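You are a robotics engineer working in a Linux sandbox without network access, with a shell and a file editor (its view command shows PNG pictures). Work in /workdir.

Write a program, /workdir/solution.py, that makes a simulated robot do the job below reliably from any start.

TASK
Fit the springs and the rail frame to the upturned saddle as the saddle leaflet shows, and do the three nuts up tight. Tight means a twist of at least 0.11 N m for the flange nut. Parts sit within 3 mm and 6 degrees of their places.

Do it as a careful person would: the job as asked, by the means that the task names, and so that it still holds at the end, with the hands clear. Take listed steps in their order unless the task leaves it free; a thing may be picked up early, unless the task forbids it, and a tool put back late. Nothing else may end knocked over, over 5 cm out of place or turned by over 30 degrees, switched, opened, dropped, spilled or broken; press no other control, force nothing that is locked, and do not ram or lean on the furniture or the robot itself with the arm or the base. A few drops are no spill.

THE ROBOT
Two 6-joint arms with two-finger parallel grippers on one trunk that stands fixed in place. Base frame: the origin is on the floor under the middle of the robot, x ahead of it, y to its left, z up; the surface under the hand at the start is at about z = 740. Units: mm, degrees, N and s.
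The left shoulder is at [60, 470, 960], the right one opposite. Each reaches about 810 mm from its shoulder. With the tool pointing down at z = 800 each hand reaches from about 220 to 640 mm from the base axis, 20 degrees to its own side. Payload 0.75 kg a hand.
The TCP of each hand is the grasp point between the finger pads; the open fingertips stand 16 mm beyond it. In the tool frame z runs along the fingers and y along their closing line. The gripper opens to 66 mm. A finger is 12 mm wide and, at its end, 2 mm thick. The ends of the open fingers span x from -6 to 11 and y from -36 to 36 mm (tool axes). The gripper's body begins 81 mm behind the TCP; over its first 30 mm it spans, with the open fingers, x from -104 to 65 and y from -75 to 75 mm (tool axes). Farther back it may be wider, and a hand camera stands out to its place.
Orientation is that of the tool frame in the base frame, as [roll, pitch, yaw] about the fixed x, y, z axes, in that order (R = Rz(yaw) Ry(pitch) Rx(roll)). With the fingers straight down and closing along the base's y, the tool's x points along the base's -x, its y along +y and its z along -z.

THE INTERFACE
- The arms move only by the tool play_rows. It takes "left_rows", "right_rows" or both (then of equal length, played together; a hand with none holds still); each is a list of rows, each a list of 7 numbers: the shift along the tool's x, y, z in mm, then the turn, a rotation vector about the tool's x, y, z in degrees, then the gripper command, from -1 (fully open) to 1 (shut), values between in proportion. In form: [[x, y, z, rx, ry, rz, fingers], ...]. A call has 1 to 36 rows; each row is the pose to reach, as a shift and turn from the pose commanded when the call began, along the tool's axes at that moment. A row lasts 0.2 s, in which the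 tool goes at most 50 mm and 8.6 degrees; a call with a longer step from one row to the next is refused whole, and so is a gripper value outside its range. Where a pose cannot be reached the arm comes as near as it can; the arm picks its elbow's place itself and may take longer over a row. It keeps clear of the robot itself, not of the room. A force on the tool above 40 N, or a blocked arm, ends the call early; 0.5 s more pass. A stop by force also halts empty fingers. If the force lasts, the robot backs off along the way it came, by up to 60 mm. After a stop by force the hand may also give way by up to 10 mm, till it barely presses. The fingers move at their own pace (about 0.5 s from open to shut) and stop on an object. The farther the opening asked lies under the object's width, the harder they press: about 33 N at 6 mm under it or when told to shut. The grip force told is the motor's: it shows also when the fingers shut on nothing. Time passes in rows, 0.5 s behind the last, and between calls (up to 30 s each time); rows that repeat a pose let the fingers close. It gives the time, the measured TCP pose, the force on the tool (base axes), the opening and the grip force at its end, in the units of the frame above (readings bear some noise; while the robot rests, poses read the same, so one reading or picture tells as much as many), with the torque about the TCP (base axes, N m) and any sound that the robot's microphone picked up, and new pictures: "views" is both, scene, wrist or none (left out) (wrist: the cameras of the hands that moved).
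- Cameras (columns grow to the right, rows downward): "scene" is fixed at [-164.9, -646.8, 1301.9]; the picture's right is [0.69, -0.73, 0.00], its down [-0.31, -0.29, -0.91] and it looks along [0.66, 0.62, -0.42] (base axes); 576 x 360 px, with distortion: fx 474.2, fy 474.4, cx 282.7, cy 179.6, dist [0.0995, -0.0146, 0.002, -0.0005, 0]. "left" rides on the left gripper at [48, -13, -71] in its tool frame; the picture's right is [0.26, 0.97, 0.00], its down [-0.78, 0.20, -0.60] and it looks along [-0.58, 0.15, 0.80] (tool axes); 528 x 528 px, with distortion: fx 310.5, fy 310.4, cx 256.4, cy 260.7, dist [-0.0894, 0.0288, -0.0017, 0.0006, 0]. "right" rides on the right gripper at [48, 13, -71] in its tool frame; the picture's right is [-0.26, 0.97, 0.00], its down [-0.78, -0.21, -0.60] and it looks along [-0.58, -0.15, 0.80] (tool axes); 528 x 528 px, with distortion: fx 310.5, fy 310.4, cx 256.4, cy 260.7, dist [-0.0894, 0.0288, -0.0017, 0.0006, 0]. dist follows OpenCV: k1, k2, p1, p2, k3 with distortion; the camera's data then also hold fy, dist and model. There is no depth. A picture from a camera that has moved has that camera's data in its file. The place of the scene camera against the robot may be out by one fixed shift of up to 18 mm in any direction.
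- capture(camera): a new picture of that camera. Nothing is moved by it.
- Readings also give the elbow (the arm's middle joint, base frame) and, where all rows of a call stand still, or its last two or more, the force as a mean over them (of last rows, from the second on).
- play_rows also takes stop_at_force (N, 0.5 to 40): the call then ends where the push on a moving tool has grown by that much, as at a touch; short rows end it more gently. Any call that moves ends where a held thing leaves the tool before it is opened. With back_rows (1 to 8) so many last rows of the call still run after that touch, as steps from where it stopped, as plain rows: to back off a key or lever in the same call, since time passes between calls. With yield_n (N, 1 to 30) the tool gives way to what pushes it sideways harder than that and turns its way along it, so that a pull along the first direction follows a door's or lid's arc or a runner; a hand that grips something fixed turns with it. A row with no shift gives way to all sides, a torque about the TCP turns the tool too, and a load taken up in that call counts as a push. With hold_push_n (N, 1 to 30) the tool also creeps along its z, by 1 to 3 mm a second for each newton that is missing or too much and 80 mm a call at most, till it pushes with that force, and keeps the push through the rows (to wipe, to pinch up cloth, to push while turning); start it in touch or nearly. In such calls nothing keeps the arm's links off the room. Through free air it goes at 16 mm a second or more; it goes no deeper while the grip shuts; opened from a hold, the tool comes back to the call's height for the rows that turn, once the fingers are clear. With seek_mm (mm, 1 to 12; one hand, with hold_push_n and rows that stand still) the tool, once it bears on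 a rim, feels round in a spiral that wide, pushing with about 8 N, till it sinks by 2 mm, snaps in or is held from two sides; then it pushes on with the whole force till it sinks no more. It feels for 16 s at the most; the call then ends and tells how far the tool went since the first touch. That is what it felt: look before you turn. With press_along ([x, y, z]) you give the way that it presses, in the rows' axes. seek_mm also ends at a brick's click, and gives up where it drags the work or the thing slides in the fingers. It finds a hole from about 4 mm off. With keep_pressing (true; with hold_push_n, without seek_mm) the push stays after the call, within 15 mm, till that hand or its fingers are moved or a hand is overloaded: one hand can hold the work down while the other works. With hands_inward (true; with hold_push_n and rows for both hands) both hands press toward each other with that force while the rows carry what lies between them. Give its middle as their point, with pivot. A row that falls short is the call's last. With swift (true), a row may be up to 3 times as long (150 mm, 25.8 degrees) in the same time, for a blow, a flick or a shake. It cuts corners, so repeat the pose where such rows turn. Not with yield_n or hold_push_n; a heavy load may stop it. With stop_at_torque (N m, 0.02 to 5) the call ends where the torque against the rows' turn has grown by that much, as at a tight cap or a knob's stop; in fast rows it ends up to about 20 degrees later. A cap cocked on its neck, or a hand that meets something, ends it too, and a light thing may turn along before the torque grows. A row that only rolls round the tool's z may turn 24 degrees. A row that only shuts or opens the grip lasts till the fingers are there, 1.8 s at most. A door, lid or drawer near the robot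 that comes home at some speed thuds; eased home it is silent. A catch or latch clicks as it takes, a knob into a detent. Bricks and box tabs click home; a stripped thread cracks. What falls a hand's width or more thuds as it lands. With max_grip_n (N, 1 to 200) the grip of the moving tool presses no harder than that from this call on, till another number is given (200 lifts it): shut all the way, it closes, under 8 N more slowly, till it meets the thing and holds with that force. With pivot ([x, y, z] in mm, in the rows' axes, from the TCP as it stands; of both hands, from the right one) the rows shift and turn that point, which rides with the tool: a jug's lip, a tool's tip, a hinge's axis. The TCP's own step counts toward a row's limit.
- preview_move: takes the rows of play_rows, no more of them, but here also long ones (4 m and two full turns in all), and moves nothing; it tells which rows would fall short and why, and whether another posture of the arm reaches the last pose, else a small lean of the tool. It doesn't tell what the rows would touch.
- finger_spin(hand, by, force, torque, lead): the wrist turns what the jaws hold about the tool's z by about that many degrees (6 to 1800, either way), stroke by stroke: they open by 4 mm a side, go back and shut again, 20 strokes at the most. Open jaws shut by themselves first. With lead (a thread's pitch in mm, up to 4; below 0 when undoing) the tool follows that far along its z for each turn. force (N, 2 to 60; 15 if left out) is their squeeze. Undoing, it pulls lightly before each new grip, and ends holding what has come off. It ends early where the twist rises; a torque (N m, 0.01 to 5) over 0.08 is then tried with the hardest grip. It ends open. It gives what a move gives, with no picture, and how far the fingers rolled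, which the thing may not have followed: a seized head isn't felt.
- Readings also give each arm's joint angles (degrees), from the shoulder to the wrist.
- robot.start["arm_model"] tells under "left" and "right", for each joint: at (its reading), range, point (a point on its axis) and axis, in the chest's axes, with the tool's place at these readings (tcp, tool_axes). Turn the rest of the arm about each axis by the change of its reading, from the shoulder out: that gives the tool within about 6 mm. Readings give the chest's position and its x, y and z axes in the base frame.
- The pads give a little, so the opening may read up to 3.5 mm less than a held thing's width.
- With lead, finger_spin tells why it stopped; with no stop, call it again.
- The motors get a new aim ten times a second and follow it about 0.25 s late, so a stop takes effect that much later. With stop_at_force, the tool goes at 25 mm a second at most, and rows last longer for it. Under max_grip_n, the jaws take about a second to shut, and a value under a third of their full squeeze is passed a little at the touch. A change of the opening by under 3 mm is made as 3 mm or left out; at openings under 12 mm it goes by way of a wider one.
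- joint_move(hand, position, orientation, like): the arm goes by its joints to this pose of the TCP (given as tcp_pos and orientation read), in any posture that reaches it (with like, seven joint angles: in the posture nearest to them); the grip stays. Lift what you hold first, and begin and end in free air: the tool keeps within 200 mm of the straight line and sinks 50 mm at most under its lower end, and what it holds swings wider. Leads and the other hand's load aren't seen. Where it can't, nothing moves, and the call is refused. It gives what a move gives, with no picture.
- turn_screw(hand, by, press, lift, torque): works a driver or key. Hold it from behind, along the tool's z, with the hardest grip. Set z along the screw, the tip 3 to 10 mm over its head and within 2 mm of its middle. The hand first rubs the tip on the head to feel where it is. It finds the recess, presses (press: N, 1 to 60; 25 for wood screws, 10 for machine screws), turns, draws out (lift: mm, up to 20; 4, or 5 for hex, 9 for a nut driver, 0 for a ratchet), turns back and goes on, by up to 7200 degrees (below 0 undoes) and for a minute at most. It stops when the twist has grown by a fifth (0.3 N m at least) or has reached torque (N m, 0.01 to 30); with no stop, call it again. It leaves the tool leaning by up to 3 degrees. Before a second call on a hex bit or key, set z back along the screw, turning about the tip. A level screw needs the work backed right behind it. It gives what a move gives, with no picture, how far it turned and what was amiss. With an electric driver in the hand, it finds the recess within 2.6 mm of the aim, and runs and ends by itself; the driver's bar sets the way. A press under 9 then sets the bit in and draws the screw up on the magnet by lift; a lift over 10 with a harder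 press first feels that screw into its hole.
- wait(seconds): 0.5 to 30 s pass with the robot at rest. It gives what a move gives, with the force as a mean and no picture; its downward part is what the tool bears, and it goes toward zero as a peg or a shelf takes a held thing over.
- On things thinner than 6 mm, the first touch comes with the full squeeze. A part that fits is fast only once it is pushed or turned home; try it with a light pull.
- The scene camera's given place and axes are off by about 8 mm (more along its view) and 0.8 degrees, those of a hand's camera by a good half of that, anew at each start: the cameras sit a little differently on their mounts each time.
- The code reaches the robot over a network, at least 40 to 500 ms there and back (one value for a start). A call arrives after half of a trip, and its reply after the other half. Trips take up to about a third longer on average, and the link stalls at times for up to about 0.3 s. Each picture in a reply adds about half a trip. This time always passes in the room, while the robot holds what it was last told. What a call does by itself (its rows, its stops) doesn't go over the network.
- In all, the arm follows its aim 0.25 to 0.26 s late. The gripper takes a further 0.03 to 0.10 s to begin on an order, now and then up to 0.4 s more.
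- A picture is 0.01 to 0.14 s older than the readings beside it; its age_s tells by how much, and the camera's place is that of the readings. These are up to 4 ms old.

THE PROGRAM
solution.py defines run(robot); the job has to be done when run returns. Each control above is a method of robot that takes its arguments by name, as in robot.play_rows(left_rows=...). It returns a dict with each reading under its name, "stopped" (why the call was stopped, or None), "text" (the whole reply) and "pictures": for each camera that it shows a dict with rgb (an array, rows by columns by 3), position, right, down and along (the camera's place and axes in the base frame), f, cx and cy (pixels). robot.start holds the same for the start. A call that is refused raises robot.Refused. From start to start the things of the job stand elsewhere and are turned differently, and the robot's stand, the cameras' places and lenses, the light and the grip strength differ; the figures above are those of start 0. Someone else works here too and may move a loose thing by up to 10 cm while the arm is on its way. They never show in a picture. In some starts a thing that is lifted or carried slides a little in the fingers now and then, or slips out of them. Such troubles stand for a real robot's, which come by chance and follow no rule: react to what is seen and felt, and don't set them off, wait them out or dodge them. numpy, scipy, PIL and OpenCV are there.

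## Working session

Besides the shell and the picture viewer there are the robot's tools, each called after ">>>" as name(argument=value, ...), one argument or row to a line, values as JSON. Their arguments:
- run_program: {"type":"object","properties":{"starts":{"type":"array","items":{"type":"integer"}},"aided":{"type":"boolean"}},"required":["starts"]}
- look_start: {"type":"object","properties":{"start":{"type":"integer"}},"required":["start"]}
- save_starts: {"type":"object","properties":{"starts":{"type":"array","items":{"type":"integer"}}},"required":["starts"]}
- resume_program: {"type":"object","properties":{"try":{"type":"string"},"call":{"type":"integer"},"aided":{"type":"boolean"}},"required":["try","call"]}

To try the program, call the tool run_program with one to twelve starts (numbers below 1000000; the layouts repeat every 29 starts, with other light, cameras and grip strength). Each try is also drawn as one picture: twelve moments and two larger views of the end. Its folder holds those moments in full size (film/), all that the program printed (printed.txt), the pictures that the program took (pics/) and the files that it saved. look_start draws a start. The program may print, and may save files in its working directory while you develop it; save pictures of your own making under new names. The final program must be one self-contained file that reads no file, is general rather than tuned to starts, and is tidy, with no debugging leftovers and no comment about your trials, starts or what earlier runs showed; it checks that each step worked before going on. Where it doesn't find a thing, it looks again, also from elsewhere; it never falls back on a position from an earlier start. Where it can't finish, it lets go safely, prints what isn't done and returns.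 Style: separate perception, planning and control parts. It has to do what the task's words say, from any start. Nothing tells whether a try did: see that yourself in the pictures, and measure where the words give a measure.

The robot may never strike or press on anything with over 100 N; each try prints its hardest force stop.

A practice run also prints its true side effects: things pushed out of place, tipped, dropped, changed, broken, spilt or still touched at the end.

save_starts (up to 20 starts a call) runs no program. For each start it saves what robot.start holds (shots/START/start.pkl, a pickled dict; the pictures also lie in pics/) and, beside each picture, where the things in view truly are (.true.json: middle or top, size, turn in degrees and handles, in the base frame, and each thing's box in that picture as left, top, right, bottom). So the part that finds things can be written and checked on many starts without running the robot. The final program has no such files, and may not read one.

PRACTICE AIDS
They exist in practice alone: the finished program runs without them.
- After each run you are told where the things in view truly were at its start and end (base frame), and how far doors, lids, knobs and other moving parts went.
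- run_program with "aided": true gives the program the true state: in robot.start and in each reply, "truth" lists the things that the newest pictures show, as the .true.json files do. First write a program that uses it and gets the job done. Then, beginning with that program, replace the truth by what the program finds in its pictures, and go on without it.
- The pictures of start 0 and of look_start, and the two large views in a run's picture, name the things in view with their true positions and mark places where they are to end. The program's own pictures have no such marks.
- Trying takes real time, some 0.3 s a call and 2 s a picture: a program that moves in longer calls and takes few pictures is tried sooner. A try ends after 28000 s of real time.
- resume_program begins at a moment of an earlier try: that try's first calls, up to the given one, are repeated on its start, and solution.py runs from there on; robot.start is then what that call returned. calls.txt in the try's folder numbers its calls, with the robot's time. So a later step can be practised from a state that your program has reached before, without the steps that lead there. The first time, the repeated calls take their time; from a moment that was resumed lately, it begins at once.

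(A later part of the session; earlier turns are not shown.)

```bash
cd /workdir; cat src/70_planning.py
```

```text
# ======================================================================================
# Planning: where the tool goes
# ======================================================================================

DOWN = np.diag([-1.0, 1.0, -1.0])
LEAST_ELBOW = 24.0


def tool_at(tip, yaw, pitch=0.0):
    """The tool with its fingertips at a point, pointing down and by `pitch` toward `yaw`."""
    rotation = spin(2, yaw) @ spin(1, -pitch) @ DOWN
    return pose(tip - rotation @ FINGERTIP, rotation)


def raised(poses, height):
    return pose((0, 0, height)) @ poses


def excess(values, scale):
    return (np.maximum(values, 0) / scale) ** 2


def strain(arm, tools):
    """How awkward a pose, or each of a stack of poses, is for an arm: 0 is easy, infinite out of reach."""
    joints = arm.joints_for(tools)
    room = np.minimum(joints - arm.linkage.low, arm.linkage.high - joints)
    _, _, elbow, forearm, wrist, roll = joints.T
    on_base = inverse(arm.errors.base) @ tools
    corners = on_base[..., :3, :3] @ arm.hand.corners.T + on_base[..., :3, 3:]
    off_stand = np.maximum(corners[..., 0, :] - STAND_FRONT, corners[..., 2, :] - STAND_TOP).min(-1)
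    reachable = (elbow > LEAST_ELBOW) & (wrist > 14) & (room.min(-1) > 4) & (np.abs(forearm) < 110) & (off_stand > 10)
    cost = excess(45 - elbow, 20) + excess(40 - wrist, 15) + excess(30 - room[..., 5], 25) + (roll / 150) ** 2
    return np.where(reachable, cost + excess(28 - off_stand, 10), np.inf)


def outward(arm, point):
    return bearing(np.subtract(point, arm.shoulder))


def viewpoint(arm, point, distance, turn_by=0.0, lean=-5.0):
    """A pose from which the hand's camera sees the point well clear of the fingers."""
    def option(pitch):
        rotation = tool_at(np.zeros(3), outward(arm, point) + turn_by, pitch)[:3, :3]
        tool = pose(point - rotation @ (arm.mount[:3, 3] * (1, 0, 1) + distance * unit((-0.36, 0, 0.93))), rotation)
        return strain(arm, tool) + ((pitch - lean) / 20) ** 2, tool

    cost, tool = min((option(pitch) for pitch in range(-10, 46, 5)), key=lambda entry: entry[0])
    return tool if np.isfinite(cost) else None


def straight_path(arm, start, end):
    """Joint angles along a straight line of the fingertips. The wrist turns the way its joints allow."""
    first, last = arm.joints_for(start), arm.joints_for(end)
    tips = carry(start, FINGERTIP), carry(end, FINGERTIP)
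    count = 2 + int(max(length(tips[1] - tips[0]) / 8, np.abs(last - first).max() / 2))
    twist = twist_between(start, end)
    path = []
    for share in np.linspace(0, 1, count):
        blend = first + share * (last - first)
        near = length(twist[3:]) < 20 and abs(last[5] - first[5]) < 90
        rotation = turn(share * twist[3:]) @ start[:3, :3] if near else arm.tool_for(blend)[:3, :3]
        joints = arm.joints_for(pose(tips[0] + share * (tips[1] - tips[0]) - rotation @ FINGERTIP, rotation))
        usable = np.abs(joints - blend)[3:].max() < 45 and joints[2] > 12 and abs(joints[5]) < 174
        if not usable:
            return [first + share * (last - first) for share in np.linspace(0, 1, count)]
        path.append(joints)
    return path


def paced(linkage, path, step, swing_step):
    """The path cut into rows of at most so many mm and degrees, with a soft start and end."""
    tools = [linkage.tool(joints) for joints in path]
    twists = np.array([twist_between(a, b) for a, b in zip(tools, tools[1:])])
    costs = np.maximum(np.linalg.norm(twists[:, :3], axis=1) / step, np.linalg.norm(twists[:, 3:], axis=1) / swing_step)
    marks = np.r_[0, np.cumsum(costs + 1e-9)]
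    speeds = next(speeds for speeds in (np.minimum(np.minimum(0.45 * np.arange(1, n + 1), 0.3 * np.arange(n, 0, -1)), 1)
                                        for n in itertools.count(1)) if speeds.sum() >= marks[-1])
    stops = np.cumsum(speeds) / speeds.sum() * marks[-1]
    return np.array([np.interp(stops, marks, column) for column in np.transpose(path)]).T


# ======================================================================================
# Planning: grips, room for the hand, and ways over the obstacles
# ======================================================================================

TIP_HALF_WIDTH = 5.5


def finger_points(corners, opening):
    return np.concatenate([(corners + shift) * mirror for mirror, shift in finger_frames(opening)])


def clearance(hand, tool, openings, balls, between=np.False_):
    """The least gap from the hand to the balls. The fingers ignore those under them or marked as `between`."""
    local = carry(inverse(tool), balls[:, :3])
    gaps = [hull.distance(local) - balls[:, 3] for hull in hand.hulls]
    lowest = carry(tool, finger_points(FINGER_CORNERS[0], openings[0]))[:, 2].min()
    outer = (balls[:, 2] + balls[:, 3] > lowest - 0.8) & ~between
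    for opening in openings:
        folded = np.c_[local[outer, 0], np.abs(local[outer, 1]) - opening / 2, local[outer, 2]]
        gaps += [hull.distance(folded) - balls[outer, 3] for hull in FINGER_HULLS]
    return float(np.concatenate(gaps + [[100.0]]).min())


def floor_gaps(tools, opening):
    """How high the fingers and the hand's body are over the board or the table, for each of a stack of poses."""
    def gaps(points):
        points = points @ tools[:, :3, :3].transpose(0, 2, 1) + tools[:, None, :3, 3]
        return (points[..., 2] - floor_height(points)).min(1)

    return gaps(finger_points(FINGER_CORNERS[0], opening)), gaps(np.r_[HANDS["left"].corners, HANDS["right"].corners])


def pinch(point, yaw, pitch):
    """The tool with the lowest corner of its fingertips level with a point between them."""
    return tool_at(point + TIP_HALF_WIDTH * abs(np.sin(np.radians(pitch))) * Z_AXIS, yaw, pitch)


class Grips:
    """The ways to take a kind of part, as tool poses in its frame.

    spots: where it may be pinched, each with a cost. Grips of one family hold the part alike; `flats` are
    the yaws at which the fingers can close on it; leaning fingers reach `past` the spot.
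    """

    def __init__(self, kind, width, spots, yaws=range(0, 360, 15), pitches=range(0, 41, 5), flats=None, own=None, past=0):
        self.width, tools, costs, families, usable = width, [], [], [], []
        for (index, (point, cost)), yaw, pitch in itertools.product(enumerate(spots), yaws, pitches):
            tool = pinch(point, yaw, pitch) @ pose(past * abs(np.sin(np.radians(pitch))) * Z_AXIS)
            if own is None or min(clearance(hand, tool, (width, width + Berth.SLACK), own) for hand in HANDS.values()) > 1:
                tools.append(tool)
                costs.append(cost + min((pitch / 25) ** 2, 3.0) + (2.5 if past and pitch < -5 else 0.0))
                families.append((index, pitch, yaw % kind.period if kind.period > 60 else 0))
                usable.append(flats is None or yaw in flats)
        self.tools, self.costs, self.usable = np.array(tools), np.array(costs), np.array(usable)
        self.family = np.unique(families, axis=0, return_inverse=True)[1].ravel()

    def best_of_families(self, costs):
        best = np.full((self.family.max() + 1, len(costs)), np.inf)
        np.minimum.at(best, self.family, costs.T)
        return best.T


class Berth:
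    """A pose at which a part is taken or left, going straight up or down by `rise`.

    costs: of each grip for each arm; taking, leaving: the least of each family for each arm.
    """

    SLACK = 12.0        # how much wider than the part the fingers are

    def __init__(self, arms, part, where, rise=40.0):
        self.arms, self.part, self.where, self.grips = arms, part, where, GRIPS[part.kind]
        self.tools, self.examined = where @ self.grips.tools, False
        fingers, body = floor_gaps(self.tools, self.grips.width + self.SLACK)
        low = np.where((body > 4) & (fingers > -1), excess(14 - body, 5), np.inf)
        self._set_costs(np.array([strain(arm, self.tools) + strain(arm, raised(self.tools, rise)) for arm in arms])
                        + low + self.grips.costs / 2)

    def _set_costs(self, costs):
        self.costs, self.taking_costs = costs, np.where(self.grips.usable, costs, np.inf)
        self.leaving, self.taking = (self.grips.best_of_families(each) for each in (costs, self.taking_costs))

    def examine(self, scene):
        """Counts the want of room for the hand, and failures of like grips, into the costs."""
        kind, width, balls = self.part.kind, self.grips.width, scene.obstacles(but=self.part)
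        apart = np.linalg.norm(balls[:, :2] - self.where[:2, 3], axis=1)
        near = (apart < 230) & (balls[:, 2] + balls[:, 3] > self.where[2, 3] - 25)
        beneath = apart[near] < (kind.radius + 3 if kind.period <= 60 and self.where[2, 2] > 0.7 else 0)
        balls, crowding = balls[near], np.full(self.costs.shape, np.inf)
        for which, index in np.argwhere(self.costs < min(self.costs.min() + 8, 15)):
            hand, tool = self.arms[which].hand, self.tools[index]
            gap = min(clearance(hand, raised(tool, z), (width, width + self.SLACK), balls, beneath) for z in (0, 14))
            failures = sum(arm is self.arms[which] and length(twist_between(tool, failed) / (40, 40, 40, 22, 22, 22)) < 1
                           for arm, failed in scene.shunned)
            crowding[which, index] = excess(12 - gap, 5) + excess(2 - gap, 1) + 2 * failures if gap > -1.5 else np.inf
        self._set_costs(self.costs + crowding)
        self.examined = True
        return self

    def grip(self, costs, family):
        return self.grips.tools[np.argmin(np.where(self.grips.family == family, costs, np.inf))]


def on_axis(*levels):
    return [(z * Z_AXIS, cost) for z, cost in levels]


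SPRING_PITCHES = [*range(-40, 66, 5), 80, 90]
GRIPS = {
    LOWER_CUP: Grips(LOWER_CUP, 42, on_axis((-3.5, 0), (0.4, 2))),
    UPPER_CUP: Grips(UPPER_CUP, 42, on_axis((2, 0))),
    LARGE_SPRING: Grips(LARGE_SPRING, 39, on_axis((34, 0), (44, 1)), pitches=SPRING_PITCHES, past=5),
    NOSE_SPRING: Grips(NOSE_SPRING, 23.5, on_axis((20, 0), (31, 1)), range(0, 360, 10), SPRING_PITCHES, past=5),
    BRACE: Grips(BRACE, 16, on_axis((-3.5, 0), (0.4, 2)), (0, 180), range(-20, 46, 5)),
    NUT: Grips(NUT, NUT_FLATS, on_axis((3.5, 0)), pitches=range(0, 31, 5), flats=range(30, 360, 60)),
    FRAME: Grips(FRAME, 28.8, [(TUBE * (1, 1, 0) + z * Z_AXIS, cost) for z, cost in ((6, 0), (14.5, 0.5))],
                 range(0, 360, 10), range(-15, 41, 5), own=np.c_[Body(FRAME.solids[:-1], np.eye(4)).surface()])}


class Move:
    """The best way for one arm to carry a part from one berth to another."""

    def __init__(self, source, target):
        totals = source.taking + target.leaving
        which, self.family = np.unravel_index(np.argmin(totals), totals.shape)
        self.arm, self.source, self.target = source.arms[which], source, target
        self.grip = source.grip(source.taking_costs[which], self.family)
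        self.goal = self.goal_at(target)

    def goal_at(self, berth):
        """The part's pose at a berth; a round part may be turned to suit the arm."""
        return berth.where @ berth.grip(berth.costs[berth.arms.index(self.arm)], self.family) @ inverse(self.grip)


def rests(scene, arms, part, count=120):
    """Berths on free parts of the board where a part can be set down."""
    kind, skyline = part.kind, Skyline(scene.obstacles(but=part), 8.0)
    yaws = range(0, kind.period, 20) if kind.period > 60 else [0]
    groups = [[flat_pose(0, 0, 0, yaw) @ (FRAME_LYING if kind is FRAME else np.eye(4)) for yaw in yaws]]
    if part.lying and not part.sharp:
        on_side = pose((-kind.height / 2, 0, kind.radius), turn(90 * Y_AXIS))
        groups.append([flat_pose(0, 0, 0, yaw) @ on_side for yaw in range(0, 360, 30)])
    outline = part.at(np.eye(4)).surface()[0][::3]

    def free(where):
        points = carry(where, outline)
        return (np.all(np.abs(points[:, :2]) < BOARD_HALF - 4) and skyline.shortfall(points * (1, 1, 0)) <= 8.0
                and not scene.in_saddle(points).any())

    berths = []
    for attitudes in groups:
        poses = [shifted(attitude, (x, y, 0)) for attitude in attitudes
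                 for x in range(-132, 133, 12) for y in range(-340, 341, 17)]
        shuffled = (poses[index] for index in np.random.default_rng(0).permutation(len(poses)))
        berths += [Berth(arms, part, where) for where in itertools.islice(filter(free, shuffled), count)]
    return berths


def cheapest_route(scene, layers):
    """The cost and the berths of the cheapest route through one berth of each layer."""
    for _ in range(25):
        costs, routes = np.zeros(len(layers[-1])), [[berth] for berth in layers[-1]]
        for here, there in reversed(list(zip(layers, layers[1:]))):
            onward = np.array([berth.leaving.ravel() for berth in there]) + costs[:, None]
            totals = np.array([berth.taking.ravel() for berth in here]) + onward.min(0)
            nexts = onward.argmin(0)[totals.argmin(1)]
            costs, routes = totals.min(1), [[berth] + routes[index] for berth, index in zip(here, nexts)]
        route = routes[costs.argmin()]
        if np.isinf(costs.min()) or all(berth.examined for berth in route):
            return costs.min(), route
        for berth in {berth for berth in route if not berth.examined}:
            berth.examine(scene)
    return cheapest_route(scene, [[berth for berth in layer if berth.examined] for layer in layers])


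def plan_move(scene, arms, parts, where, rise):
    """The first move that brings one of the parts toward a pose, and whether it gets there; None if none does."""
    detour, best_cost, best = 4.0, np.inf, None
    ends = [([Berth(arms, part, start).examine(scene) for start in part.like_poses()],
             [Berth(arms, part, where, rise).examine(scene)]) for part in parts]
    for stops in range(3):
        for sources, targets in ends:
            if best_cost > detour * stops + 1.5:
                between = [rests(scene, arms, sources[0].part)] * stops if stops else []
                cost, route = cheapest_route(scene, [sources, *between, targets]) if all(between) else (np.inf, None)
                if cost + detour * stops < best_cost:
                    best_cost, best = cost + detour * stops, (Move(*route[:2]), stops == 0)
    return best


class Strokes:
    """The best way to turn a nut: an arm whose hand leans by `pitch` and swings clockwise from `first` to `last`."""

    DEPTH, SPARE, OPENING = 4.0, 12, 27.0       # the fingertips over the nut's foot; spare yaw at both ends

    def __init__(self, scene, arms, nut):
        self.cost, balls = np.inf, scene.obstacles(but=nut)
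        foot = nut.pose[:3, 3] - (NUT_SEATS - NUT_SLIDES) * Z_AXIS
        beneath = np.linalg.norm(balls[:, :2] - foot[:2], axis=1) < 15
        for arm, pitch in itertools.product(arms, range(0, 40, 3)):
            yaws = outward(arm, foot) + np.arange(168, -169, -6)
            tools = np.array([pinch(foot + self.DEPTH * Z_AXIS, yaw, pitch) for yaw in yaws])
            costs = np.maximum(strain(arm, tools), strain(arm, raised(tools, 20)))
            for index in np.flatnonzero(np.isfinite(costs)):
                costs[index] += excess(6 - clearance(arm.hand, tools[index], (self.OPENING,), balls, beneath), 2)
            for sweep in (60, 120, 180, 240, 300):
                windows = np.lib.stride_tricks.sliding_window_view(costs, (sweep + 2 * self.SPARE) // 6 + 1).max(1)
                cost = windows.min() + 240 / sweep + (pitch / 20) ** 2 + pitch * sweep / 1500
                if cost < self.cost:
                    self.cost, self.arm, self.pitch = cost, arm, pitch
                    self.first = yaws[windows.argmin()] - self.SPARE
                    self.last = self.first - sweep


class Skyline:
    """The height of whatever stands within a margin of each place."""

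    CELL, LOW, SHAPE = 4.0, np.array([-420.0, -720.0]), (220, 360)

    def __init__(self, balls, margin, least=0.0):
        heights = np.full(self.SHAPE, least, np.float32)
        np.maximum.at(heights, self._cells(balls), balls[:, 2] + balls[:, 3])
        size = 2 * int((margin + 6) / self.CELL) + 1
        self.heights = cv2.dilate(heights, cv2.getStructuringElement(cv2.MORPH_ELLIPSE, (size, size))) + margin

    def _cells(self, points):
        return tuple(np.clip(np.rint((points[:, :2] - self.LOW) / self.CELL).astype(int), 0, np.array(self.SHAPE) - 1).T)

    def shortfall(self, points):
        return float((self.heights[self._cells(points)] - points[:, 2]).max())


def hand_points(hand, opening):
    """Points all over the lower side of the hand."""
    def edges(corners):
        return np.concatenate([along(a, b, 14) for a, b in itertools.combinations(corners, 2)] + [corners])

    return np.concatenate([finger_points(edges(corners), opening) for corners in FINGER_CORNERS]
                          + [edges(corners) for corners in hand.pieces])


def way_over(arm, end, balls, margin):
    """Joint angles from where the arm is to a pose, arching over the obstacles with what it holds."""
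    points = hand_points(arm.hand, arm.opening)
    if arm.held:
        points = np.r_[points, arm.held.at(arm.hold).surface()[0]]
    tools = np.array([arm.tool_for(joints) for joints in straight_path(arm, arm.tool, end)])
    skyline = Skyline(balls, margin, LARGE_SPRING.height - 5)
    heights = np.array([tool[2, 3] + max(skyline.shortfall(carry(tool, points)), 0) for tool in tools])
    heights = np.minimum(np.maximum.accumulate(heights), np.maximum.accumulate(heights[::-1])[::-1])
    run = np.r_[0, np.cumsum(np.linalg.norm(np.diff(tools[:, :2, 3], axis=0), axis=1))]
    heights = np.maximum(heights, (heights - 1.5 * np.abs(run[:, None] - run)).max(1))
    tools = [within_reach(arm, raised(tool, height - tool[2, 3])) for tool, height in zip(tools, heights)]
    return [arm.joints, *(arm.joints_for(tool) for tool in tools), arm.joints_for(end)]


def within_reach(arm, tool):
    """The pose, leaned outward about the fingertips as far as the arm needs to reach it."""
    tip = carry(tool, FINGERTIP)
    axis = np.cross(unit((tip - arm.shoulder) * (1, 1, 0)), Z_AXIS)
    leaned = (turned_about(tool, tip, angle * axis) for angle in range(0, 40))
    return next((option for option in leaned if arm.joints_for(option)[2] > LEAST_ELBOW - 4), tool)
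```

```bash
cd /workdir; cat src/80_arm.py src/85_handling.py
```

```text
# ======================================================================================
# Control: one arm
# ======================================================================================


class Setback(Exception):
    """A step did not go as planned."""


def grip_for(opening):
    return float(np.clip(1 - 2 * opening / FULL_OPENING, -1, 1))


class Lag:
    """How far each joint stays behind its aim: by its sag, and by its friction while it moves."""

    SPREAD, SCATTER, MOST = 0.15, 0.2, 0.6

    def __init__(self):
        self.bias, self.doubt = np.zeros(6), np.full(6, self.SPREAD ** 2)
        self.borne, self.astray = np.zeros(6), False

    def sag(self, joints):
        upper, hand = np.cos(np.radians([joints[1], joints[1] + joints[2] + joints[4]]))
        return self.bias - self.borne + (0, -0.4 - 1.1 * upper, -0.37, 0, -0.33 * hand, 0)

    @staticmethod
    def friction(joints):
        return np.array([0.1, 0.4 + 0.5 * np.cos(np.radians(joints[1])), 0.33, 0.09, 0.17, 0.07])

    def moved(self, change):
        """What was learnt holds near one posture only."""
        kept = np.exp(-length(change[:5]) / 80)
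        self.bias, self.doubt = kept * self.bias, kept ** 2 * self.doubt + (1 - kept ** 2) * self.SPREAD ** 2

    def learn(self, aim, joints, heading):
        surprise, friction = aim - joints - self.sag(joints), self.friction(joints)
        surprise -= np.where(heading != 0, heading * friction, np.clip(surprise, -friction - 0.2, friction + 0.2))
        gain = self.doubt / (self.doubt + self.SCATTER ** 2)
        self.bias = np.clip(self.bias + gain * np.clip(surprise, -0.8, 0.8), -self.MOST, self.MOST)
        self.doubt = np.where(heading != 0, 1 - gain, 1) * self.doubt + 0.05 ** 2

    def taken_over(self, joints):
        """After a stop the robot takes the measured pose for its aim, and bears the sag by itself."""
        self.borne, self.astray = self.borne + self.sag(joints), True


class Arm:
    """Moves an arm to true poses on the board, in spite of its friction and its false readings."""

    def __init__(self, robot, side, scene):
        self.robot, self.side, self.scene = robot, side, scene
        self.linkage, self.hand = Linkage(robot.start, side), HANDS[side]
        self.mount, self.finger_views, self.wood = MOUNTS[side], [], 0.4
        self.errors, self.oriented = ArmErrors(self.linkage, self.mount, np.eye(4)), False
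        self.joints = self.linkage.solve(read_pose(robot.start, side))
        self.lag, self.grip, self.held, self.hold = Lag(), -1.0, None, None
        self.aim = self.joints + self.lag.sag(self.joints)
        self._read(robot.start)

    # ---- poses

    @property
    def tool(self):
        return self.tool_for(self.joints)

    @property
    def tip(self):
        return carry(self.tool, FINGERTIP)

    @property
    def shoulder(self):
        return carry(self.errors.base, self.linkage.shoulder)

    @property
    def twist(self):
        """The torque against a clockwise turn of the hand, in N m."""
        return -float(np.dot(self.reply[self.side + "_torque"], self.linkage.tool(self.joints)[:3, 2]))

    def tool_for(self, joints):
        return self.errors.camera(joints) @ inverse(self.mount)

    def joints_for(self, tool):
        return self.errors.joints_for(tool @ self.mount)

    # ---- calls

    def _call(self, control, **arguments):
        try:
            self._read(getattr(self.robot, control)(**arguments))
        except self.robot.Refused as refusal:
            raise Setback(f"the {self.side} arm refused a move: {refusal}") from None

    def _read(self, reply):
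        joints = self.linkage.solve(read_pose(reply, self.side))
        self.errors.moved(joints - self.joints)
        self.reply, self.joints = reply, joints
        self.opening = float(reply[self.side + "_opening"])

    def _play(self, aims, **options):
        """Sends joint aims as rows. Tells whether all were played."""
        origin = inverse(self.linkage.tool(self.aim))
        steps = [origin @ self.linkage.tool(aim) for aim in aims]
        rows = [[*map(float, step[:3, 3]), *map(float, rotvec_of(step)), self.grip] for step in steps]
        self._call("play_rows", **{self.side + "_rows": rows}, **options)
        whole = not self.reply["stopped"] and "out of reach" not in self.reply["text"]
        self.aim = np.array(aims[-1])
        if not whole:
            self.aim = self.joints.copy()
            self.lag.taken_over(self.joints)
        return whole

    def jump(self, tool):
        """Goes by the joints through free air; after that the motors' aim is known exactly."""
        joints = self.joints_for(tool)
        aim = joints + Lag().sag(joints)
        target = self.linkage.tool(aim)
        angles = Rotation.from_matrix(target[:3, :3]).as_euler("xyz", degrees=True)
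        self._call("joint_move", hand=self.side, position=target[:3, 3].tolist(), orientation=angles.tolist(),
                   like=[float(angle) for angle in self.reply[self.side + "_joint angles"]])
        self.lag, self.aim = Lag(), aim

    def follow(self, path, step=30.0, swing_step=6.2, opening=None, look=False, learn=True, **options):
        """Follows joint angles, leading each joint by its friction, and then lets the friction go slack.

        The fingers go to `opening` first. Tells whether the arm got to the end.
        """
        rows = paced(self.linkage, path, step, swing_step)
        self.lag.moved(rows[-1] - self.joints)
        heading, mark, aims = np.zeros(6), self.joints, []
        if opening is not None:
            self.grip, aims = grip_for(opening), [self.aim]
        for joints in rows:
            moving = np.abs(joints - mark) > 0.04
            heading, mark = np.where(moving, np.sign(joints - mark), heading), np.where(moving, joints, mark)
            aims.append(joints + self.lag.sag(joints) + heading * self.lag.friction(joints))
        arrival = aims[-1]
        aims += [arrival, arrival, rows[-1] + self.lag.sag(rows[-1])]
        pieces = np.array_split(aims, 1 + (len(aims) - 1) // 36)
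        for piece in pieces:
            views = {"views": "wrist"} if look and piece is pieces[-1] else {}
            if not self._play(piece, **views, **options):
                return False
        if learn:
            self.lag.learn(arrival, self.joints, heading)
        return True

    def _proceed(self, path, options):
        if not self.follow(path, **options):
            raise Setback(f"the {self.side} arm was stopped on its way")
        return self.see() if options.get("look") else None

    def go(self, tool, **options):
        """Goes along a straight line."""
        path = straight_path(self, self.tool, tool)
        if np.abs(path[-1] - path[0]).max() > 100:
            raise Setback(f"the {self.side} arm would have to swing round close to the work")
        return self._proceed(path, options)

    def travel(self, tool, margin=20.0, **options):
        """Goes to a pose over whatever is in the way."""
        return self._proceed(way_over(self, tool, self.scene.obstacles(), margin), options)

    def rise(self, height, look=False):
        """Goes up into free air, and there regains a known aim if that was lost."""
        astray = self.lag.astray
        picture = self.go(within_reach(self, raised(self.tool, height)), step=12, learn=False, look=look and not astray)
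        if astray:
            self.jump(self.tool)
        return self.look() if look and astray else picture

    def _joint_slopes(self, point):
        """For each joint, how far a point of the hand shifts per degree, and the joint's axis."""
        _, points, axes = self.linkage.chain(self.joints + self.errors.offset)
        points, axes = carry(self.errors.base, points), axes @ self.errors.base[:3, :3].T
        return np.radians(np.cross(axes, point - points)), axes

    def _move_joints(self, change, **options):
        return self._proceed([self.joints, self.joints + change], {"look": True, "learn": False, **options})

    def nudge(self, point, shift, twist=0.0):
        """Shifts a point of the hand a little sideways by the wrist alone, whose friction is least."""
        shifts, axes = self._joint_slopes(point)
        change = np.linalg.lstsq(np.c_[shifts[3:, :2], axes[3:, 2]].T, np.r_[shift[:2], twist], rcond=None)[0]
        return self._move_joints(np.r_[0, 0, 0, np.clip(change, -3, 3)])

    def dip_way(self, point):
        """Where a point of the hand goes for each mm of a dip."""
        shift = self._joint_slopes(point)[0][1]
        return shift / -shift[2]

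    def dip(self, point, depth):
        """Lowers a point of the hand by the shoulder alone, so that it keeps to one arc however the joint sticks."""
        return self._move_joints(np.eye(6)[1] * depth / -self._joint_slopes(point)[0][1, 2], step=3)

    def turn_on(self, change):
        """Moves the joints' aim on by a change, whatever holds them back."""
        return self._play([self.aim + change] * 2)

    def set_opening(self, opening):
        self.grip = grip_for(opening)
        self._play([self.aim])

    # ---- seeing

    def picture(self):
        """The picture of the last reply, at the pose that the readings suggest."""
        picture = Picture(self.reply["pictures"][self.side])
        if self.opening > 60 and self.held is None and len(self.finger_views) < 6:
            self.finger_views.append((copy.copy(picture), self.opening))
            self.mount = fit_mount(self.side, self.finger_views)
        picture.pose = self.errors.camera(self.joints)
        picture.free = free_of_fingers(picture, self.mount, self.opening)
        return picture

    def see(self):
        """The picture of the last reply, placed by what it shows of the board."""
        picture, errors = self.picture(), self.errors
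        fit = self.scene.locate_camera(picture, errors.spread(self.joints), self._held_before)
        if fit.count > 150 and fit.share < 0.36:
            errors = errors.doubting_base(10, 3)
            fit = self.scene.locate_camera(picture, errors.spread(self.joints), self._held_before)
            if fit.share < 0.45:
                self.oriented = False
                raise Setback("the board is not where it was")
        if fit.share >= 0.36 and fit.support > 25:
            self.errors, picture.pose = errors, fit.pose
            errors.learn(self.joints, fit)
            self.scene.follow_saddle(fit)
        self.scene.judge_wood(picture, self.wood)
        self.wood = picture.wood
        return picture

    def _held_before(self, camera):
        return [self.held.at(camera @ inverse(self.mount) @ self.hold)] if self.held else []

    def look(self, place=True):
        self._play([self.aim], views="wrist")
        return self.see() if place else None

    def find_board(self):
        """Looks for the saddle in the last picture, with no knowledge of where the board is."""
        picture, best = self.picture(), None
        picture.pose = self.linkage.tool(self.joints) @ self.mount
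        for _, saddle in saddle_guesses(picture):
            errors = ArmErrors(self.linkage, self.mount, self.scene.saddle.pose @ inverse(saddle)).doubting_base(10, 5)
            picture.pose = errors.camera(self.joints)
            fit = self.scene.locate_camera(picture, errors.spread(self.joints))
            if fit.share > 0.52 and fit.support > (best[0].support if best else 160):
                best = fit, errors
        if best:
            self.errors, self.oriented = best[1], True
            self.errors.learn(self.joints, best[0])


# ======================================================================================
# Control: taking a part and putting it in its place
# ======================================================================================


class Handling:
    """One arm's work on one part, along a planned move."""

    # How far a part may sit off in the fingers, along and about the tool's axes: as taken, and after a slide.
    # A slide cannot be seen on a spring, which looks the same a coil further on, or on the small nut.
    USUAL_PLAY = [(1.0, 0.4, 1.0, 1.0, 2.5, 1.0), (3.0, 0.5, 3.0, 1.5, 8.0, 3.0)]
    PLAY = {NUT: [(0.6, 0.4, 0.5, 1.0, 1.0, 1.0)],
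            **dict.fromkeys((LARGE_SPRING, NOSE_SPRING), [(0.3, 0.4, 0.3, 0.8, 0.3, 0.3)])}

    def __init__(self, move):
        self.move, self.arm, self.scene, self.part = move, move.arm, move.arm.scene, move.source.part
        self.kind, self.width = self.part.kind, GRIPS[self.part.kind].width
        self.steady_hold, self.anchor, self.place = None, None, None
        self.aimed = move.source.where @ move.grip      # the tool's pose at the berth in hand

    # ---- taking

    def take(self):
        arm, part, grip = self.arm, self.part, self.move.grip
        part.pose = self.move.source.where
        arm.grip = -1.0
        self._resight(arm.travel(within_reach(arm, raised(part.pose @ grip, 55)), 25, look=True), 4.0)
        arm.grip = grip_for(self.width + Berth.SLACK)
        cover = part.surface()[0][:, 2].max() - carry(part.pose @ grip, FINGERTIP)[2]
        self._resight(arm.go(raised(part.pose @ grip, np.clip(cover + 5, 10, 18)), step=15, look=True), 1.5)
        target = part.pose @ grip
        for attempt in range(3):
            arm.go(target, step=8, learn=attempt == 0)
            if length((inverse(target) @ arm.tool)[:3, 3] * (0.8, 0.5, 1)) < 1.5:
                break
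        arm.set_opening(0)
        self.scene.loose.remove(part)
        arm.held, arm.hold = part, inverse(arm.tool) @ part.pose
        arm.hold[1, 3] = inverse(grip)[1, 3]
        self.steady_hold = arm.hold
        self._check_grip()
        self._find_in_hand(arm.rise(30, look=True))

    def _resight(self, picture, doubt):
        fit = self.scene.pin_down(self.part, [picture], doubt)
        standing_spring = not self.part.sharp and not self.part.lying
        if fit.share < (STANDING_SPRING_SHARE if standing_spring else self.kind.least_share):
            raise Setback(f"the {self.kind.name} is not where it was")
        if self.part.sharp or standing_spring or unit(fit.pose[:3, 3] - picture.eye)[2] < -0.75:
            self.part.pose = fit.pose

    @property
    def gripped(self):
        return self.arm.held is self.part and -4.5 < self.arm.opening - self.width < 3.0

    def _check_grip(self):
        if not self.gripped:
            raise Setback(f"the {self.kind.name} is not held rightly")

    def _find_in_hand(self, picture):
        """Measures how the part sits in the fingers, also if it has slid. Tells whether it was seen there."""
        arm = self.arm
        self._check_grip()
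        tool = picture.pose @ inverse(arm.mount)
        where = tool @ nudged(arm.hold, 0.5 * twist_between(arm.hold, self.steady_hold))

        def fit_within(sigmas):
            spread = np.kron(np.eye(2), tool[:3, :3]) * sigmas
            spread[:3] += np.radians(np.cross(spread[3:].T, where[:3, 3] - carry(tool, FINGERTIP))).T
            return fit_body(self.part.at(where), [picture], self.scene.bodies(), spread)

        fits = [fit_within(sigmas) for sigmas in self.PLAY.get(self.kind, self.USUAL_PLAY)]
        near, wide = fits[0], fits[-1]
        if wide.share > max(near.share + 0.12, self.kind.least_share) and wide.support > near.support:
            arm.hold = self.steady_hold = inverse(tool) @ wide.pose
        elif near.share > 0.8 * self.kind.least_share:
            arm.hold = inverse(tool) @ near.pose
        return max(near.share, wide.share) > 0.7 * self.kind.least_share

    # ---- putting

    def put_on(self, step):
        """Puts the part on the saddle and lets go. Gives a picture of the place."""
        self._head_for(self.scene.saddle, self.move.goal, step.gates[0] - step.drop + 18)
        step.tried = True
        for gate in step.gates:
            self._thread(gate - step.drop)
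        self._lower(4.0)
        self._let_go()
        self.scene.saddle_touched()
        return self.arm.rise(35, look=True)

    def set_down(self, goal):
        """Stands the part on the board."""
        self._head_for(self.scene.board, goal, 40)
        self._align(9, 4.0)
        self._lower(1.0)
        self._let_go()
        self.scene.loose.append(self.part)
        self._resight(self.arm.rise(45, look=True), 2.0)

    def _head_for(self, anchor, goal, height):
        self.anchor, self.place = anchor, inverse(anchor.pose) @ goal
        self.place = pose(self.place[:3, 3], turn(swing(self.place[:3, 2], Z_AXIS) * (anchor is self.scene.saddle))
                          @ self.place[:3, :3])
        self.aimed = goal @ self.move.grip
        self.arm.travel(self._tool_for(height * Z_AXIS), 12)

    def _goal(self, shift):
        return shifted(self.anchor.pose @ self.place, shift)

    def _tool_for(self, shift):
        return within_reach(self.arm, self._goal(shift) @ inverse(self.arm.hold))

    @property
    def _where(self):
        return self.arm.tool @ self.arm.hold

    @property
    def _offset(self):
        """Of the held part from its place."""
        return self._where[:3, 3] - self._goal(0)[:3, 3]

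    @property
    def _height(self):
        """Over its place, of whichever eye of the held part is the last to get onto its stud."""
        eyes = np.array(EYES.get(self.kind, [(0, 0, 0)]), float)
        return float(np.max((carry(self._where, eyes) - carry(self._goal(0), eyes))[:, 2] + eyes[:, 2]))

    def _align(self, height, tolerance, line=lambda height: height * Z_AXIS):
        """Brings the part to about a height over its place, and there onto a line that leads to it."""
        arm = self.arm
        picture = arm.go(self._tool_for(line(height)), step=10, look=True)
        for tries_left in range(5, -1, -1):
            self._find_in_hand(picture)
            miss = twist_between(self._where, self._goal(line(self._offset[2])))
            twist = miss[5] if self.kind.period > 60 else 0.0
            posed = -2.5 < self._offset[2] - height < 4 and length(miss[3:5]) < 3
            if (posed and length(np.r_[miss[:2], twist]) < tolerance) or not tries_left:
                break
            if posed and length(miss[:2]) < 4:
                picture = arm.nudge(self._where[:3, 3], miss[:3], twist)
            else:
                picture = arm.go(self._tool_for(line(height)), step=10, look=True)
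        if length(miss[:2]) > tolerance + 3:
            raise Setback(f"the {self.kind.name} cannot be brought over its place")

    def _thread(self, gate):
        """Gets the part over what it meets at the height `gate`, trying round about if it does not go."""
        arm, ahead = self.arm, bearing(-self.arm.tool[:3, 0])
        tolerance, search, passed, play = (0.7, 1.1, 3.5, 4.5) if self.part.sharp else (1.2, 2.2, 2.3, 7.0)
        for aside in [np.zeros(3)] + [search * spin(2, ahead + angle)[:, 0] for angle in (0, 180, 60, 240, 120, 300)]:
            way = arm.dip_way(self._goal(gate * Z_AXIS)[:3, 3])
            self._align(gate + 4.5, tolerance, lambda height: aside + (gate - 1) * Z_AXIS + (gate - 1 - height) * way)
            seen = self._dip(self._height - gate + 9)
            if seen and -passed <= self._height - gate < -1.2:
                seen = self._dip(8)
            if seen and self._height < gate - passed and length(self._offset[:2]) < play:
                return
            arm.rise(gate + 8 - self._offset[2])
        raise Setback(f"the {self.kind.name} does not go onto its stud")

    def _dip(self, depth):
        self.scene.saddle_touched()
        return self._find_in_hand(self.arm.dip(self._where[:3, 3], depth))

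    def _lower(self, slack):
        """Lowers the part to its place, pushing a little more if it stops short."""
        for push in (0, 4):
            if self._offset[2] > slack * (0.5 if push == 0 else 1):
                self.scene.saddle_touched()
                self._find_in_hand(self.arm.go(self._tool_for(-push * Z_AXIS), step=6, learn=False, look=True))

    def _let_go(self):
        arm = self.arm
        self.part.pose = self._where
        arm.follow([arm.joints, arm.joints], learn=False)
        arm.set_opening(self.width + Berth.SLACK)
        arm.held = None
```

```bash
cd /workdir; cat src/87_nuts.py src/90_job.py
```

```text
# ======================================================================================
# Control: running a nut down its stud and tightening it
# ======================================================================================


class Tightening:
    """Turns a nut in strokes about its stud, taking a fresh grip on its flats for each."""

    SEATED, FIRM, TIGHT = 0.13, 0.18, 0.25      # N m; a reading holds up to 0.1 of the wrist's own friction

    def __init__(self, strokes, nut):
        self.strokes, self.nut, self.arm, self.scene = strokes, nut, strokes.arm, strokes.arm.scene
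        tip = min(STUD_TIPS, key=lambda tip: length((tip - nut.place[:3, 3])[:2]))
        self.seat, self.aside, self.yaw, self.prisings = tip[2] - NUT_SEATS, np.zeros(3), strokes.first, 0

    def run(self):
        self._approach()
        sweep, turned, misses = self.strokes.first - self.strokes.last, 0.0, 0
        while turned < 12 * 360 and misses < 8:
            start, careful = self.yaw, self._height < 1.3 * NUT_LEAD
            end = max(self.strokes.last, start - 120) if careful else self.strokes.last
            whole = self._stroke(end, 7.0 if careful else 9.0 + 0.035 * sweep)
            on_flats = NUT_FLATS - 1.5 < self.arm.opening < NUT_FLATS + 3.2
            turned += start - self.yaw
            if on_flats:
                self._nut_turned(start - self.yaw)
            else:
                misses += 1
                self._move_nut(1.5 if self.arm.opening > NUT_FLATS else -1.0, 0)
            if whole and on_flats:
                self._swing_back(look=careful or turned // 200 != (turned - start + self.yaw) // 200)
            else:
                self._withdraw()
                self._approach()
                if not whole and self._tighten():
                    return self._check_height(self._withdraw(look=True))
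                misses += not whole
        raise Setback("a flange nut does not come tight")

    # ---- where the nut is

    @property
    def _height(self):
        return self.nut.place[2, 3] - self.seat

    def _move_nut(self, rise, yaw):
        place = self.nut.place
        z = np.clip(place[2, 3] + rise, self.seat, self.seat + NUT_SEATS - NUT_SLIDES + 1)
        self.nut.place = flat_pose(*place[:2, 3], z, bearing(place[:3, 0]) + yaw)
        self.nut.pose = self.scene.saddle.pose @ self.nut.place

    def _nut_turned(self, angle):
        self._move_nut(-NUT_LEAD * angle / 360, self.yaw + 30 - bearing(self.nut.pose[:3, 0]))

    def _sight(self, picture, yaw_doubt):
        fit = fit_body(self.nut, [picture], self.scene.bodies(but=self.nut), np.diag([0.8, 0.8, 0.5, 0.5, 0.5, yaw_doubt]))
        if fit.share > 0.4:
            twist = twist_between(self.nut.pose, fit.pose)
            self.aside = 0.6 * twist[:3] * (1, 1, 0)
            self._move_nut(0, twist[5])

    def _check_height(self, picture):
        where = self.scene.find_on_saddle(self.nut, [picture])
        if where is not None and where[2, 3] - self.scene.saddle.pose[2, 3] - self.seat > 5.5:
            self._move_nut(where[2, 3] - self.nut.pose[2, 3] - 1.5, 0)
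            raise Setback("a flange nut is stuck above its seat")

    def _first_flats(self):
        """The first yaw in the hand's swing at which the fingers lie on two flats."""
        first = self.strokes.first + self.strokes.SPARE
        return first - (first - bearing(self.nut.pose[:3, 0]) - 30) % 60

    # ---- moves

    def _tool(self, yaw, height=0.0):
        return pinch(self.nut.pose[:3, 3] + self.aside + (self.strokes.DEPTH + height) * Z_AXIS, yaw, self.strokes.pitch)

    def _arc(self, end, rise=0.0):
        shares = np.linspace(0, 1, 2 + int(abs(end - self.yaw) / 4))[1:]
        return [self.arm.joints] + [self.arm.joints_for(self._tool(self.yaw + share * (end - self.yaw), share * rise))
                                    for share in shares]

    def _approach(self):
        arm = self.arm
        arm.grip, self.yaw = grip_for(self.strokes.OPENING), self._first_flats()
        arm.travel(self._tool(self.yaw, 24), 8)
        self._sight(arm.go(self._tool(self.yaw, 11), step=8, look=True), 15.0)
        self.yaw = self._first_flats()
        arm.go(self._tool(self.yaw), step=5)
        self._centre()

    def _centre(self):
        for _ in range(2):
            target = self._tool(self.yaw)
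            if length((inverse(target) @ self.arm.tool)[:3, 3] * (1, 0.6, 1)) > 2.3:
                self.arm.go(target, step=5, learn=False)

    def _stroke(self, end, swing_step):
        """Grips and turns. Tells whether the nut gave way all along."""
        middle = (self.yaw + end) / 2
        whole = self.arm.follow(self._arc(end, -NUT_LEAD * (self.yaw - end) / 360), swing_step=swing_step, opening=0,
                                learn=False, swift=True, stop_at_torque=self.SEATED)
        self.yaw = middle + wrapped(bearing(-self.arm.tool[:3, 0]) - middle)
        self.scene.saddle_touched()
        return whole

    def _swing_back(self, look):
        start = self._first_flats()
        if not self.arm.follow(self._arc(start), swing_step=18, opening=self.strokes.OPENING, look=look, swift=True):
            raise Setback(f"the {self.arm.side} arm was stopped at a flange nut")
        self.yaw = start
        if look:
            self._sight(self.arm.see(), 3.0)
        self._centre()

    def _withdraw(self, look=False):
        self.arm.set_opening(self.strokes.OPENING)
        return self.arm.rise(22, look)

    def _tighten(self):
        """Turns on by small steps. Tells whether the nut is tight.

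        It is when the twist is high, or when it prises the hardest grip open: once under a firm twist, or time after time.
        """
        arm, twists, openings = self.arm, [0.0], []
        arm.set_opening(0)
        self.scene.saddle_touched()
        while len(twists) < 20 and self.yaw > self.strokes.last - 6 and abs(arm.opening - NUT_FLATS) < 1.5:
            arm.turn_on(arm.joints_for(self._tool(self.yaw - 3)) - arm.joints_for(self._tool(self.yaw)))
            self.yaw -= 3
            twists.append(arm.twist)
            openings.append(arm.opening)
            steady, prised = np.mean(twists[-2:]), arm.opening - min(openings)
            self.prisings += arm.opening >= NUT_FLATS + 1.5 and prised > 0.9 and max(twists) > self.SEATED
            if steady > self.TIGHT or (steady > self.FIRM and prised > 0.45) or self.prisings > 3:
                self._nut_turned(0)
                return True
            if len(twists) > 7 and np.mean(twists[-4:]) < 0.06:
                break
        self._nut_turned(3 * len(openings))
        self._withdraw()
        self._approach()
        return False


# ======================================================================================
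# The job
# ======================================================================================


class Job:
    PATIENCE = 8        # setbacks in one step
    OVERVIEWS = [(450, 40), (450, -80), (450, 160), (520, 0), (400, -40)]       # base frame
    SIGHTS = {"left": [(-120, 130), (70, 130), (70, 310), (-120, 330)],
              "right": [(-120, -60), (80, -40), (70, -240), (-100, -300)]}
    CLOSE_SIGHTS = [(x, y) for x, ys in ((-165, range(-360, 361, 144)), (-25, range(360, -361, -144)),
                                         (115, range(-360, 361, 144))) for y in ys]
    LOOKS = ((FRAME,), (LARGE_SPRING,), (LOWER_CUP, UPPER_CUP), (BRACE,), (NOSE_SPRING,), (NUT,))

    def __init__(self, robot):
        self.scene = Scene()
        self.arms = [Arm(robot, side, self.scene) for side in ("left", "right")]
        self.steps, self.slack_nuts = leaflet_steps(), []
        self.handling, self.surveyed, self.trouble = None, False, None

    def undone(self):
        return ([f"the {step.name} is not fitted" for step in self.steps]
                + [f"the {step.name} is not tight" for step, _ in self.slack_nuts])

    def run(self):
        setbacks = 0
        while self.undone() and setbacks < self.PATIENCE:
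            try:
                if setbacks:
                    self.recover()
                self.handling = None
                if self.steps:
                    self.fit_next(setbacks)
                else:
                    self.tighten_next(setbacks)
                setbacks = 0
            except (Setback, np.linalg.LinAlgError) as setback:
                print(f"Setback: {setback}.")
                setbacks, self.surveyed = setbacks + 1, False
                if self.handling:
                    self.scene.shunned.append((self.handling.arm, self.handling.aimed))
                    self.trouble = self.handling.arm, carry(self.handling.aimed, FINGERTIP) * (1, 1, 0)
        self.stand_clear()

    # ---- looking

    def orient(self, arm):
        """Finds the board from above, if the arm has lost it or not yet seen it."""
        if arm.oriented:
            return
        arm.errors = ArmErrors(arm.linkage, arm.mount, np.eye(4))
        known = [carry(inverse(other.errors.base), (-25, 20, 0))[:2] for other in self.arms if other.oriented]
        for index, (x, y) in enumerate(known + self.OVERVIEWS):
            tool = viewpoint(arm, np.array([x, y, TABLE_Z + 30]), 330, 20 * (index % 3))
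            if tool is not None and not arm.oriented:
                arm.jump(tool)
                arm.look(place=False)
                arm.find_board()
        if not arm.oriented:
            raise Setback("the saddle cannot be found")

    def survey(self, effort, known=()):
        """Finds the loose parts anew; looks closer, and from other sides, while one that is needed is missing."""
        pictures = []
        for arm in self.arms:
            self.make_room(arm)
            if not arm.oriented:
                self.orient(arm)
                pictures.append(arm.see())
            pictures += self.view(arm, [(x, y, 10) for x, y in self.SIGHTS[arm.side]], 300, 0)
            if effort and self.trouble and self.trouble[0] is arm:
                pictures += [picture for turn_by in (-35, 35) for picture in self.view(arm, [self.trouble[1]], 210, turn_by)]
        for arm, sign in zip(self.arms, (1, -1)):
            if self.discover(pictures, known):
                break
            self.make_room(arm)
            pictures = pictures[-14:] + self.view(arm, [(x, y, 10) for x, y in self.CLOSE_SIGHTS if sign * y > 0],
                                                  230, (30, -30, 0)[effort % 3])
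        else:
            self.discover(pictures, known)
        doubtful = [part for part in self.scene.loose if part.doubtful]
        if doubtful:
            self.discover(pictures + [picture for part in doubtful for picture in self.close_views(part.middle)], known)
        self.surveyed = True

    def close_views(self, point):
        """Pictures of a point from above and from two sides."""
        for arm in sorted(self.arms, key=lambda arm: length(arm.shoulder - point) + length(arm.tip - point) / 2):
            self.make_room(arm)
            self.orient(arm)
            pictures = [picture for turn_by, lean in ((-55, 15), (0, -5), (55, 15))
                        for picture in self.view(arm, [point], 190, turn_by, lean)]
            if pictures:
                return pictures
        return [arm.look()]

    def view(self, arm, points, distance, turn_by=0.0, lean=-5.0):
        tools = [viewpoint(arm, np.array(point, float), distance, turn_by, lean) for point in points]
        balls, arm.grip = self.scene.obstacles(), -1.0
        return [arm.travel(tool, 15, look=True) for tool in tools
                if tool is not None and clearance(arm.hand, tool, (FULL_OPENING,), balls) > 12]

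    def inspect(self, part):
        """Looks closely, from several sides, for a part that may be on the saddle. Gives its pose, or None."""
        where, top = None, part.top
        if not part.sharp:
            return self.scene.find_on_saddle(part, self.close_views(top))
        arms = sorted(self.arms, key=lambda arm: length(arm.tip - top))
        for arm, (distance, turn_by) in itertools.product(arms, ((165, 0), (185, 45))):
            self.make_room(arm)
            self.orient(arm)
            for picture in self.view(arm, [top], distance, turn_by):
                seen = self.scene.find_on_saddle(part, [picture])
                if seen is not None and sits(seen, part.pose):
                    return seen
                if seen is not None and seen[2, 3] > part.pose[2, 3] - 2:
                    where = seen
        return where

    def missing(self, kinds):
        return sum(step.kind in kinds for step in self.steps) - sum(part.kind in kinds for part in self.scene.loose)

    def discover(self, pictures, known):
        """Lists the loose parts that the pictures show. Tells whether all that are needed are among them."""
        self.scene.loose = list(known)
        for kinds in self.LOOKS:
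            if self.missing(kinds) > 0:
                self.scene.discover(kinds, pictures, Scene.LOW, Scene.HIGH, self.missing(kinds))
        return all(self.missing([step.kind]) <= 0 for step in self.steps)

    # ---- working

    def fit_next(self, effort):
        step, misplaced = self.steps[0], []
        if step.tried and effort:
            part = Part(step.kind, self.scene.saddle.pose @ step.place)
            part.pose = self.inspect(part)
            if self.accept(step, part):
                return
            misplaced = [] if part.pose is None else [part]
        if not self.surveyed or not any(part.kind is step.kind for part in self.scene.loose):
            self.survey(effort, misplaced)
        part, picture = self.bring(step, misplaced or [part for part in self.scene.loose if part.kind is step.kind])
        part.pose = shifted(part.pose, (self.scene.saddle.pose @ step.place - part.pose)[:3, 3])
        part.pose = self.scene.find_on_saddle(part, [picture] + ([] if part.sharp else self.close_views(part.top)))
        if not self.accept(step, part):
            raise Setback(f"the {step.name} is not seen in its place")

    def bring(self, step, parts):
        """Puts one of the parts on the saddle, if need be by way of rests on the board. Gives it, and a picture of it."""
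        for _ in range(4):
            place = raised(self.scene.saddle.pose @ step.place, step.drop)
            plan = plan_move(self.scene, self.arms, parts, place, step.gates[0] + 12)
            if plan is None:
                raise Setback(f"the {step.kind.name} cannot be {'reached' if parts else 'found'}")
            move, direct = plan
            self.make_room(move.arm)
            self.handling = Handling(move)
            self.handling.take()
            if direct:
                return self.handling.part, self.handling.put_on(step)
            self.handling.set_down(move.goal)
        raise Setback(f"the {step.kind.name} cannot be brought to its place")

    def accept(self, step, part):
        """Counts the step as done if the part was seen in its place, and tells whether it was."""
        if part.pose is None or not sits(part.pose, self.scene.saddle.pose @ step.place):
            return False
        self.scene.add_fitted(part, step.place)
        self.steps.remove(step)
        if part.kind is NUT:
            self.slack_nuts.append((step, part))
        return True

    def tighten_next(self, effort):
        step, nut = self.slack_nuts[0]
        for arm in self.arms:
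            if not arm.oriented:
                self.make_room(arm)
                self.orient(arm)
        if effort and self.inspect(nut) is None:
            self.scene.fitted.remove(nut)
            self.steps.append(self.slack_nuts.pop(0)[0])
            raise Setback(f"the {step.name} is not there any more")
        strokes = Strokes(self.scene, self.arms, nut)
        if np.isinf(strokes.cost):
            raise Setback(f"the {step.name} cannot be reached")
        self.make_room(strokes.arm)
        Tightening(strokes, nut).run()
        self.slack_nuts.pop(0)

    # ---- keeping out of the way

    def park(self, arm):
        home = tool_at(np.array([300.0, 380.0 if arm.side == "left" else -380.0, 990.0]), 0)
        if length((arm.linkage.tool(arm.joints) - home)[:3, 3]) < 60:
            return
        if arm.oriented:
            arm.travel(arm.errors.base @ home, 25)
        else:
            arm.jump(arm.errors.base @ home)

    def make_room(self, arm):
        for other in self.arms:
            if other is not arm:
                self.park(other)

    def recover(self):
        """Frees both hands and lifts them clear of the work."""
        for arm in self.arms:
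            if arm.held and self.handling.gripped:
                arm.rise(max(125 - (arm.tool @ arm.hold)[2, 3], 5))
                self.orient(arm)
                self.set_aside(arm)
            elif arm.held or arm.grip > 0.9:
                arm.held = None
                arm.set_opening(min(arm.opening + 14, FULL_OPENING))
            if arm.lag.astray or arm.tip[2] < 135:
                arm.rise(max(135 - arm.tip[2], 10))

    def set_aside(self, arm):
        move = self.handling.move

        def cost(berth):
            return berth.leaving[self.arms.index(arm), move.family] + length((berth.where[:3, 3] - arm.tip)[:2]) / 150

        berths = [berth.examine(self.scene) for berth in sorted(rests(self.scene, self.arms, arm.held), key=cost)[:6]]
        self.handling.set_down(move.goal_at(min(berths + [move.source], key=cost)))

    def stand_clear(self):
        for _ in range(3):
            try:
                self.recover()
                for arm in self.arms:
                    self.park(arm)
                return
            except (Setback, np.linalg.LinAlgError) as setback:
                print(f"Setback: {setback}.")


def run(robot):
    job = Job(robot)
    job.run()
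    undone = job.undone()
    print("Not done: " + "; ".join(undone) + "." if undone else "The saddle is assembled and its three nuts are tight.")
```

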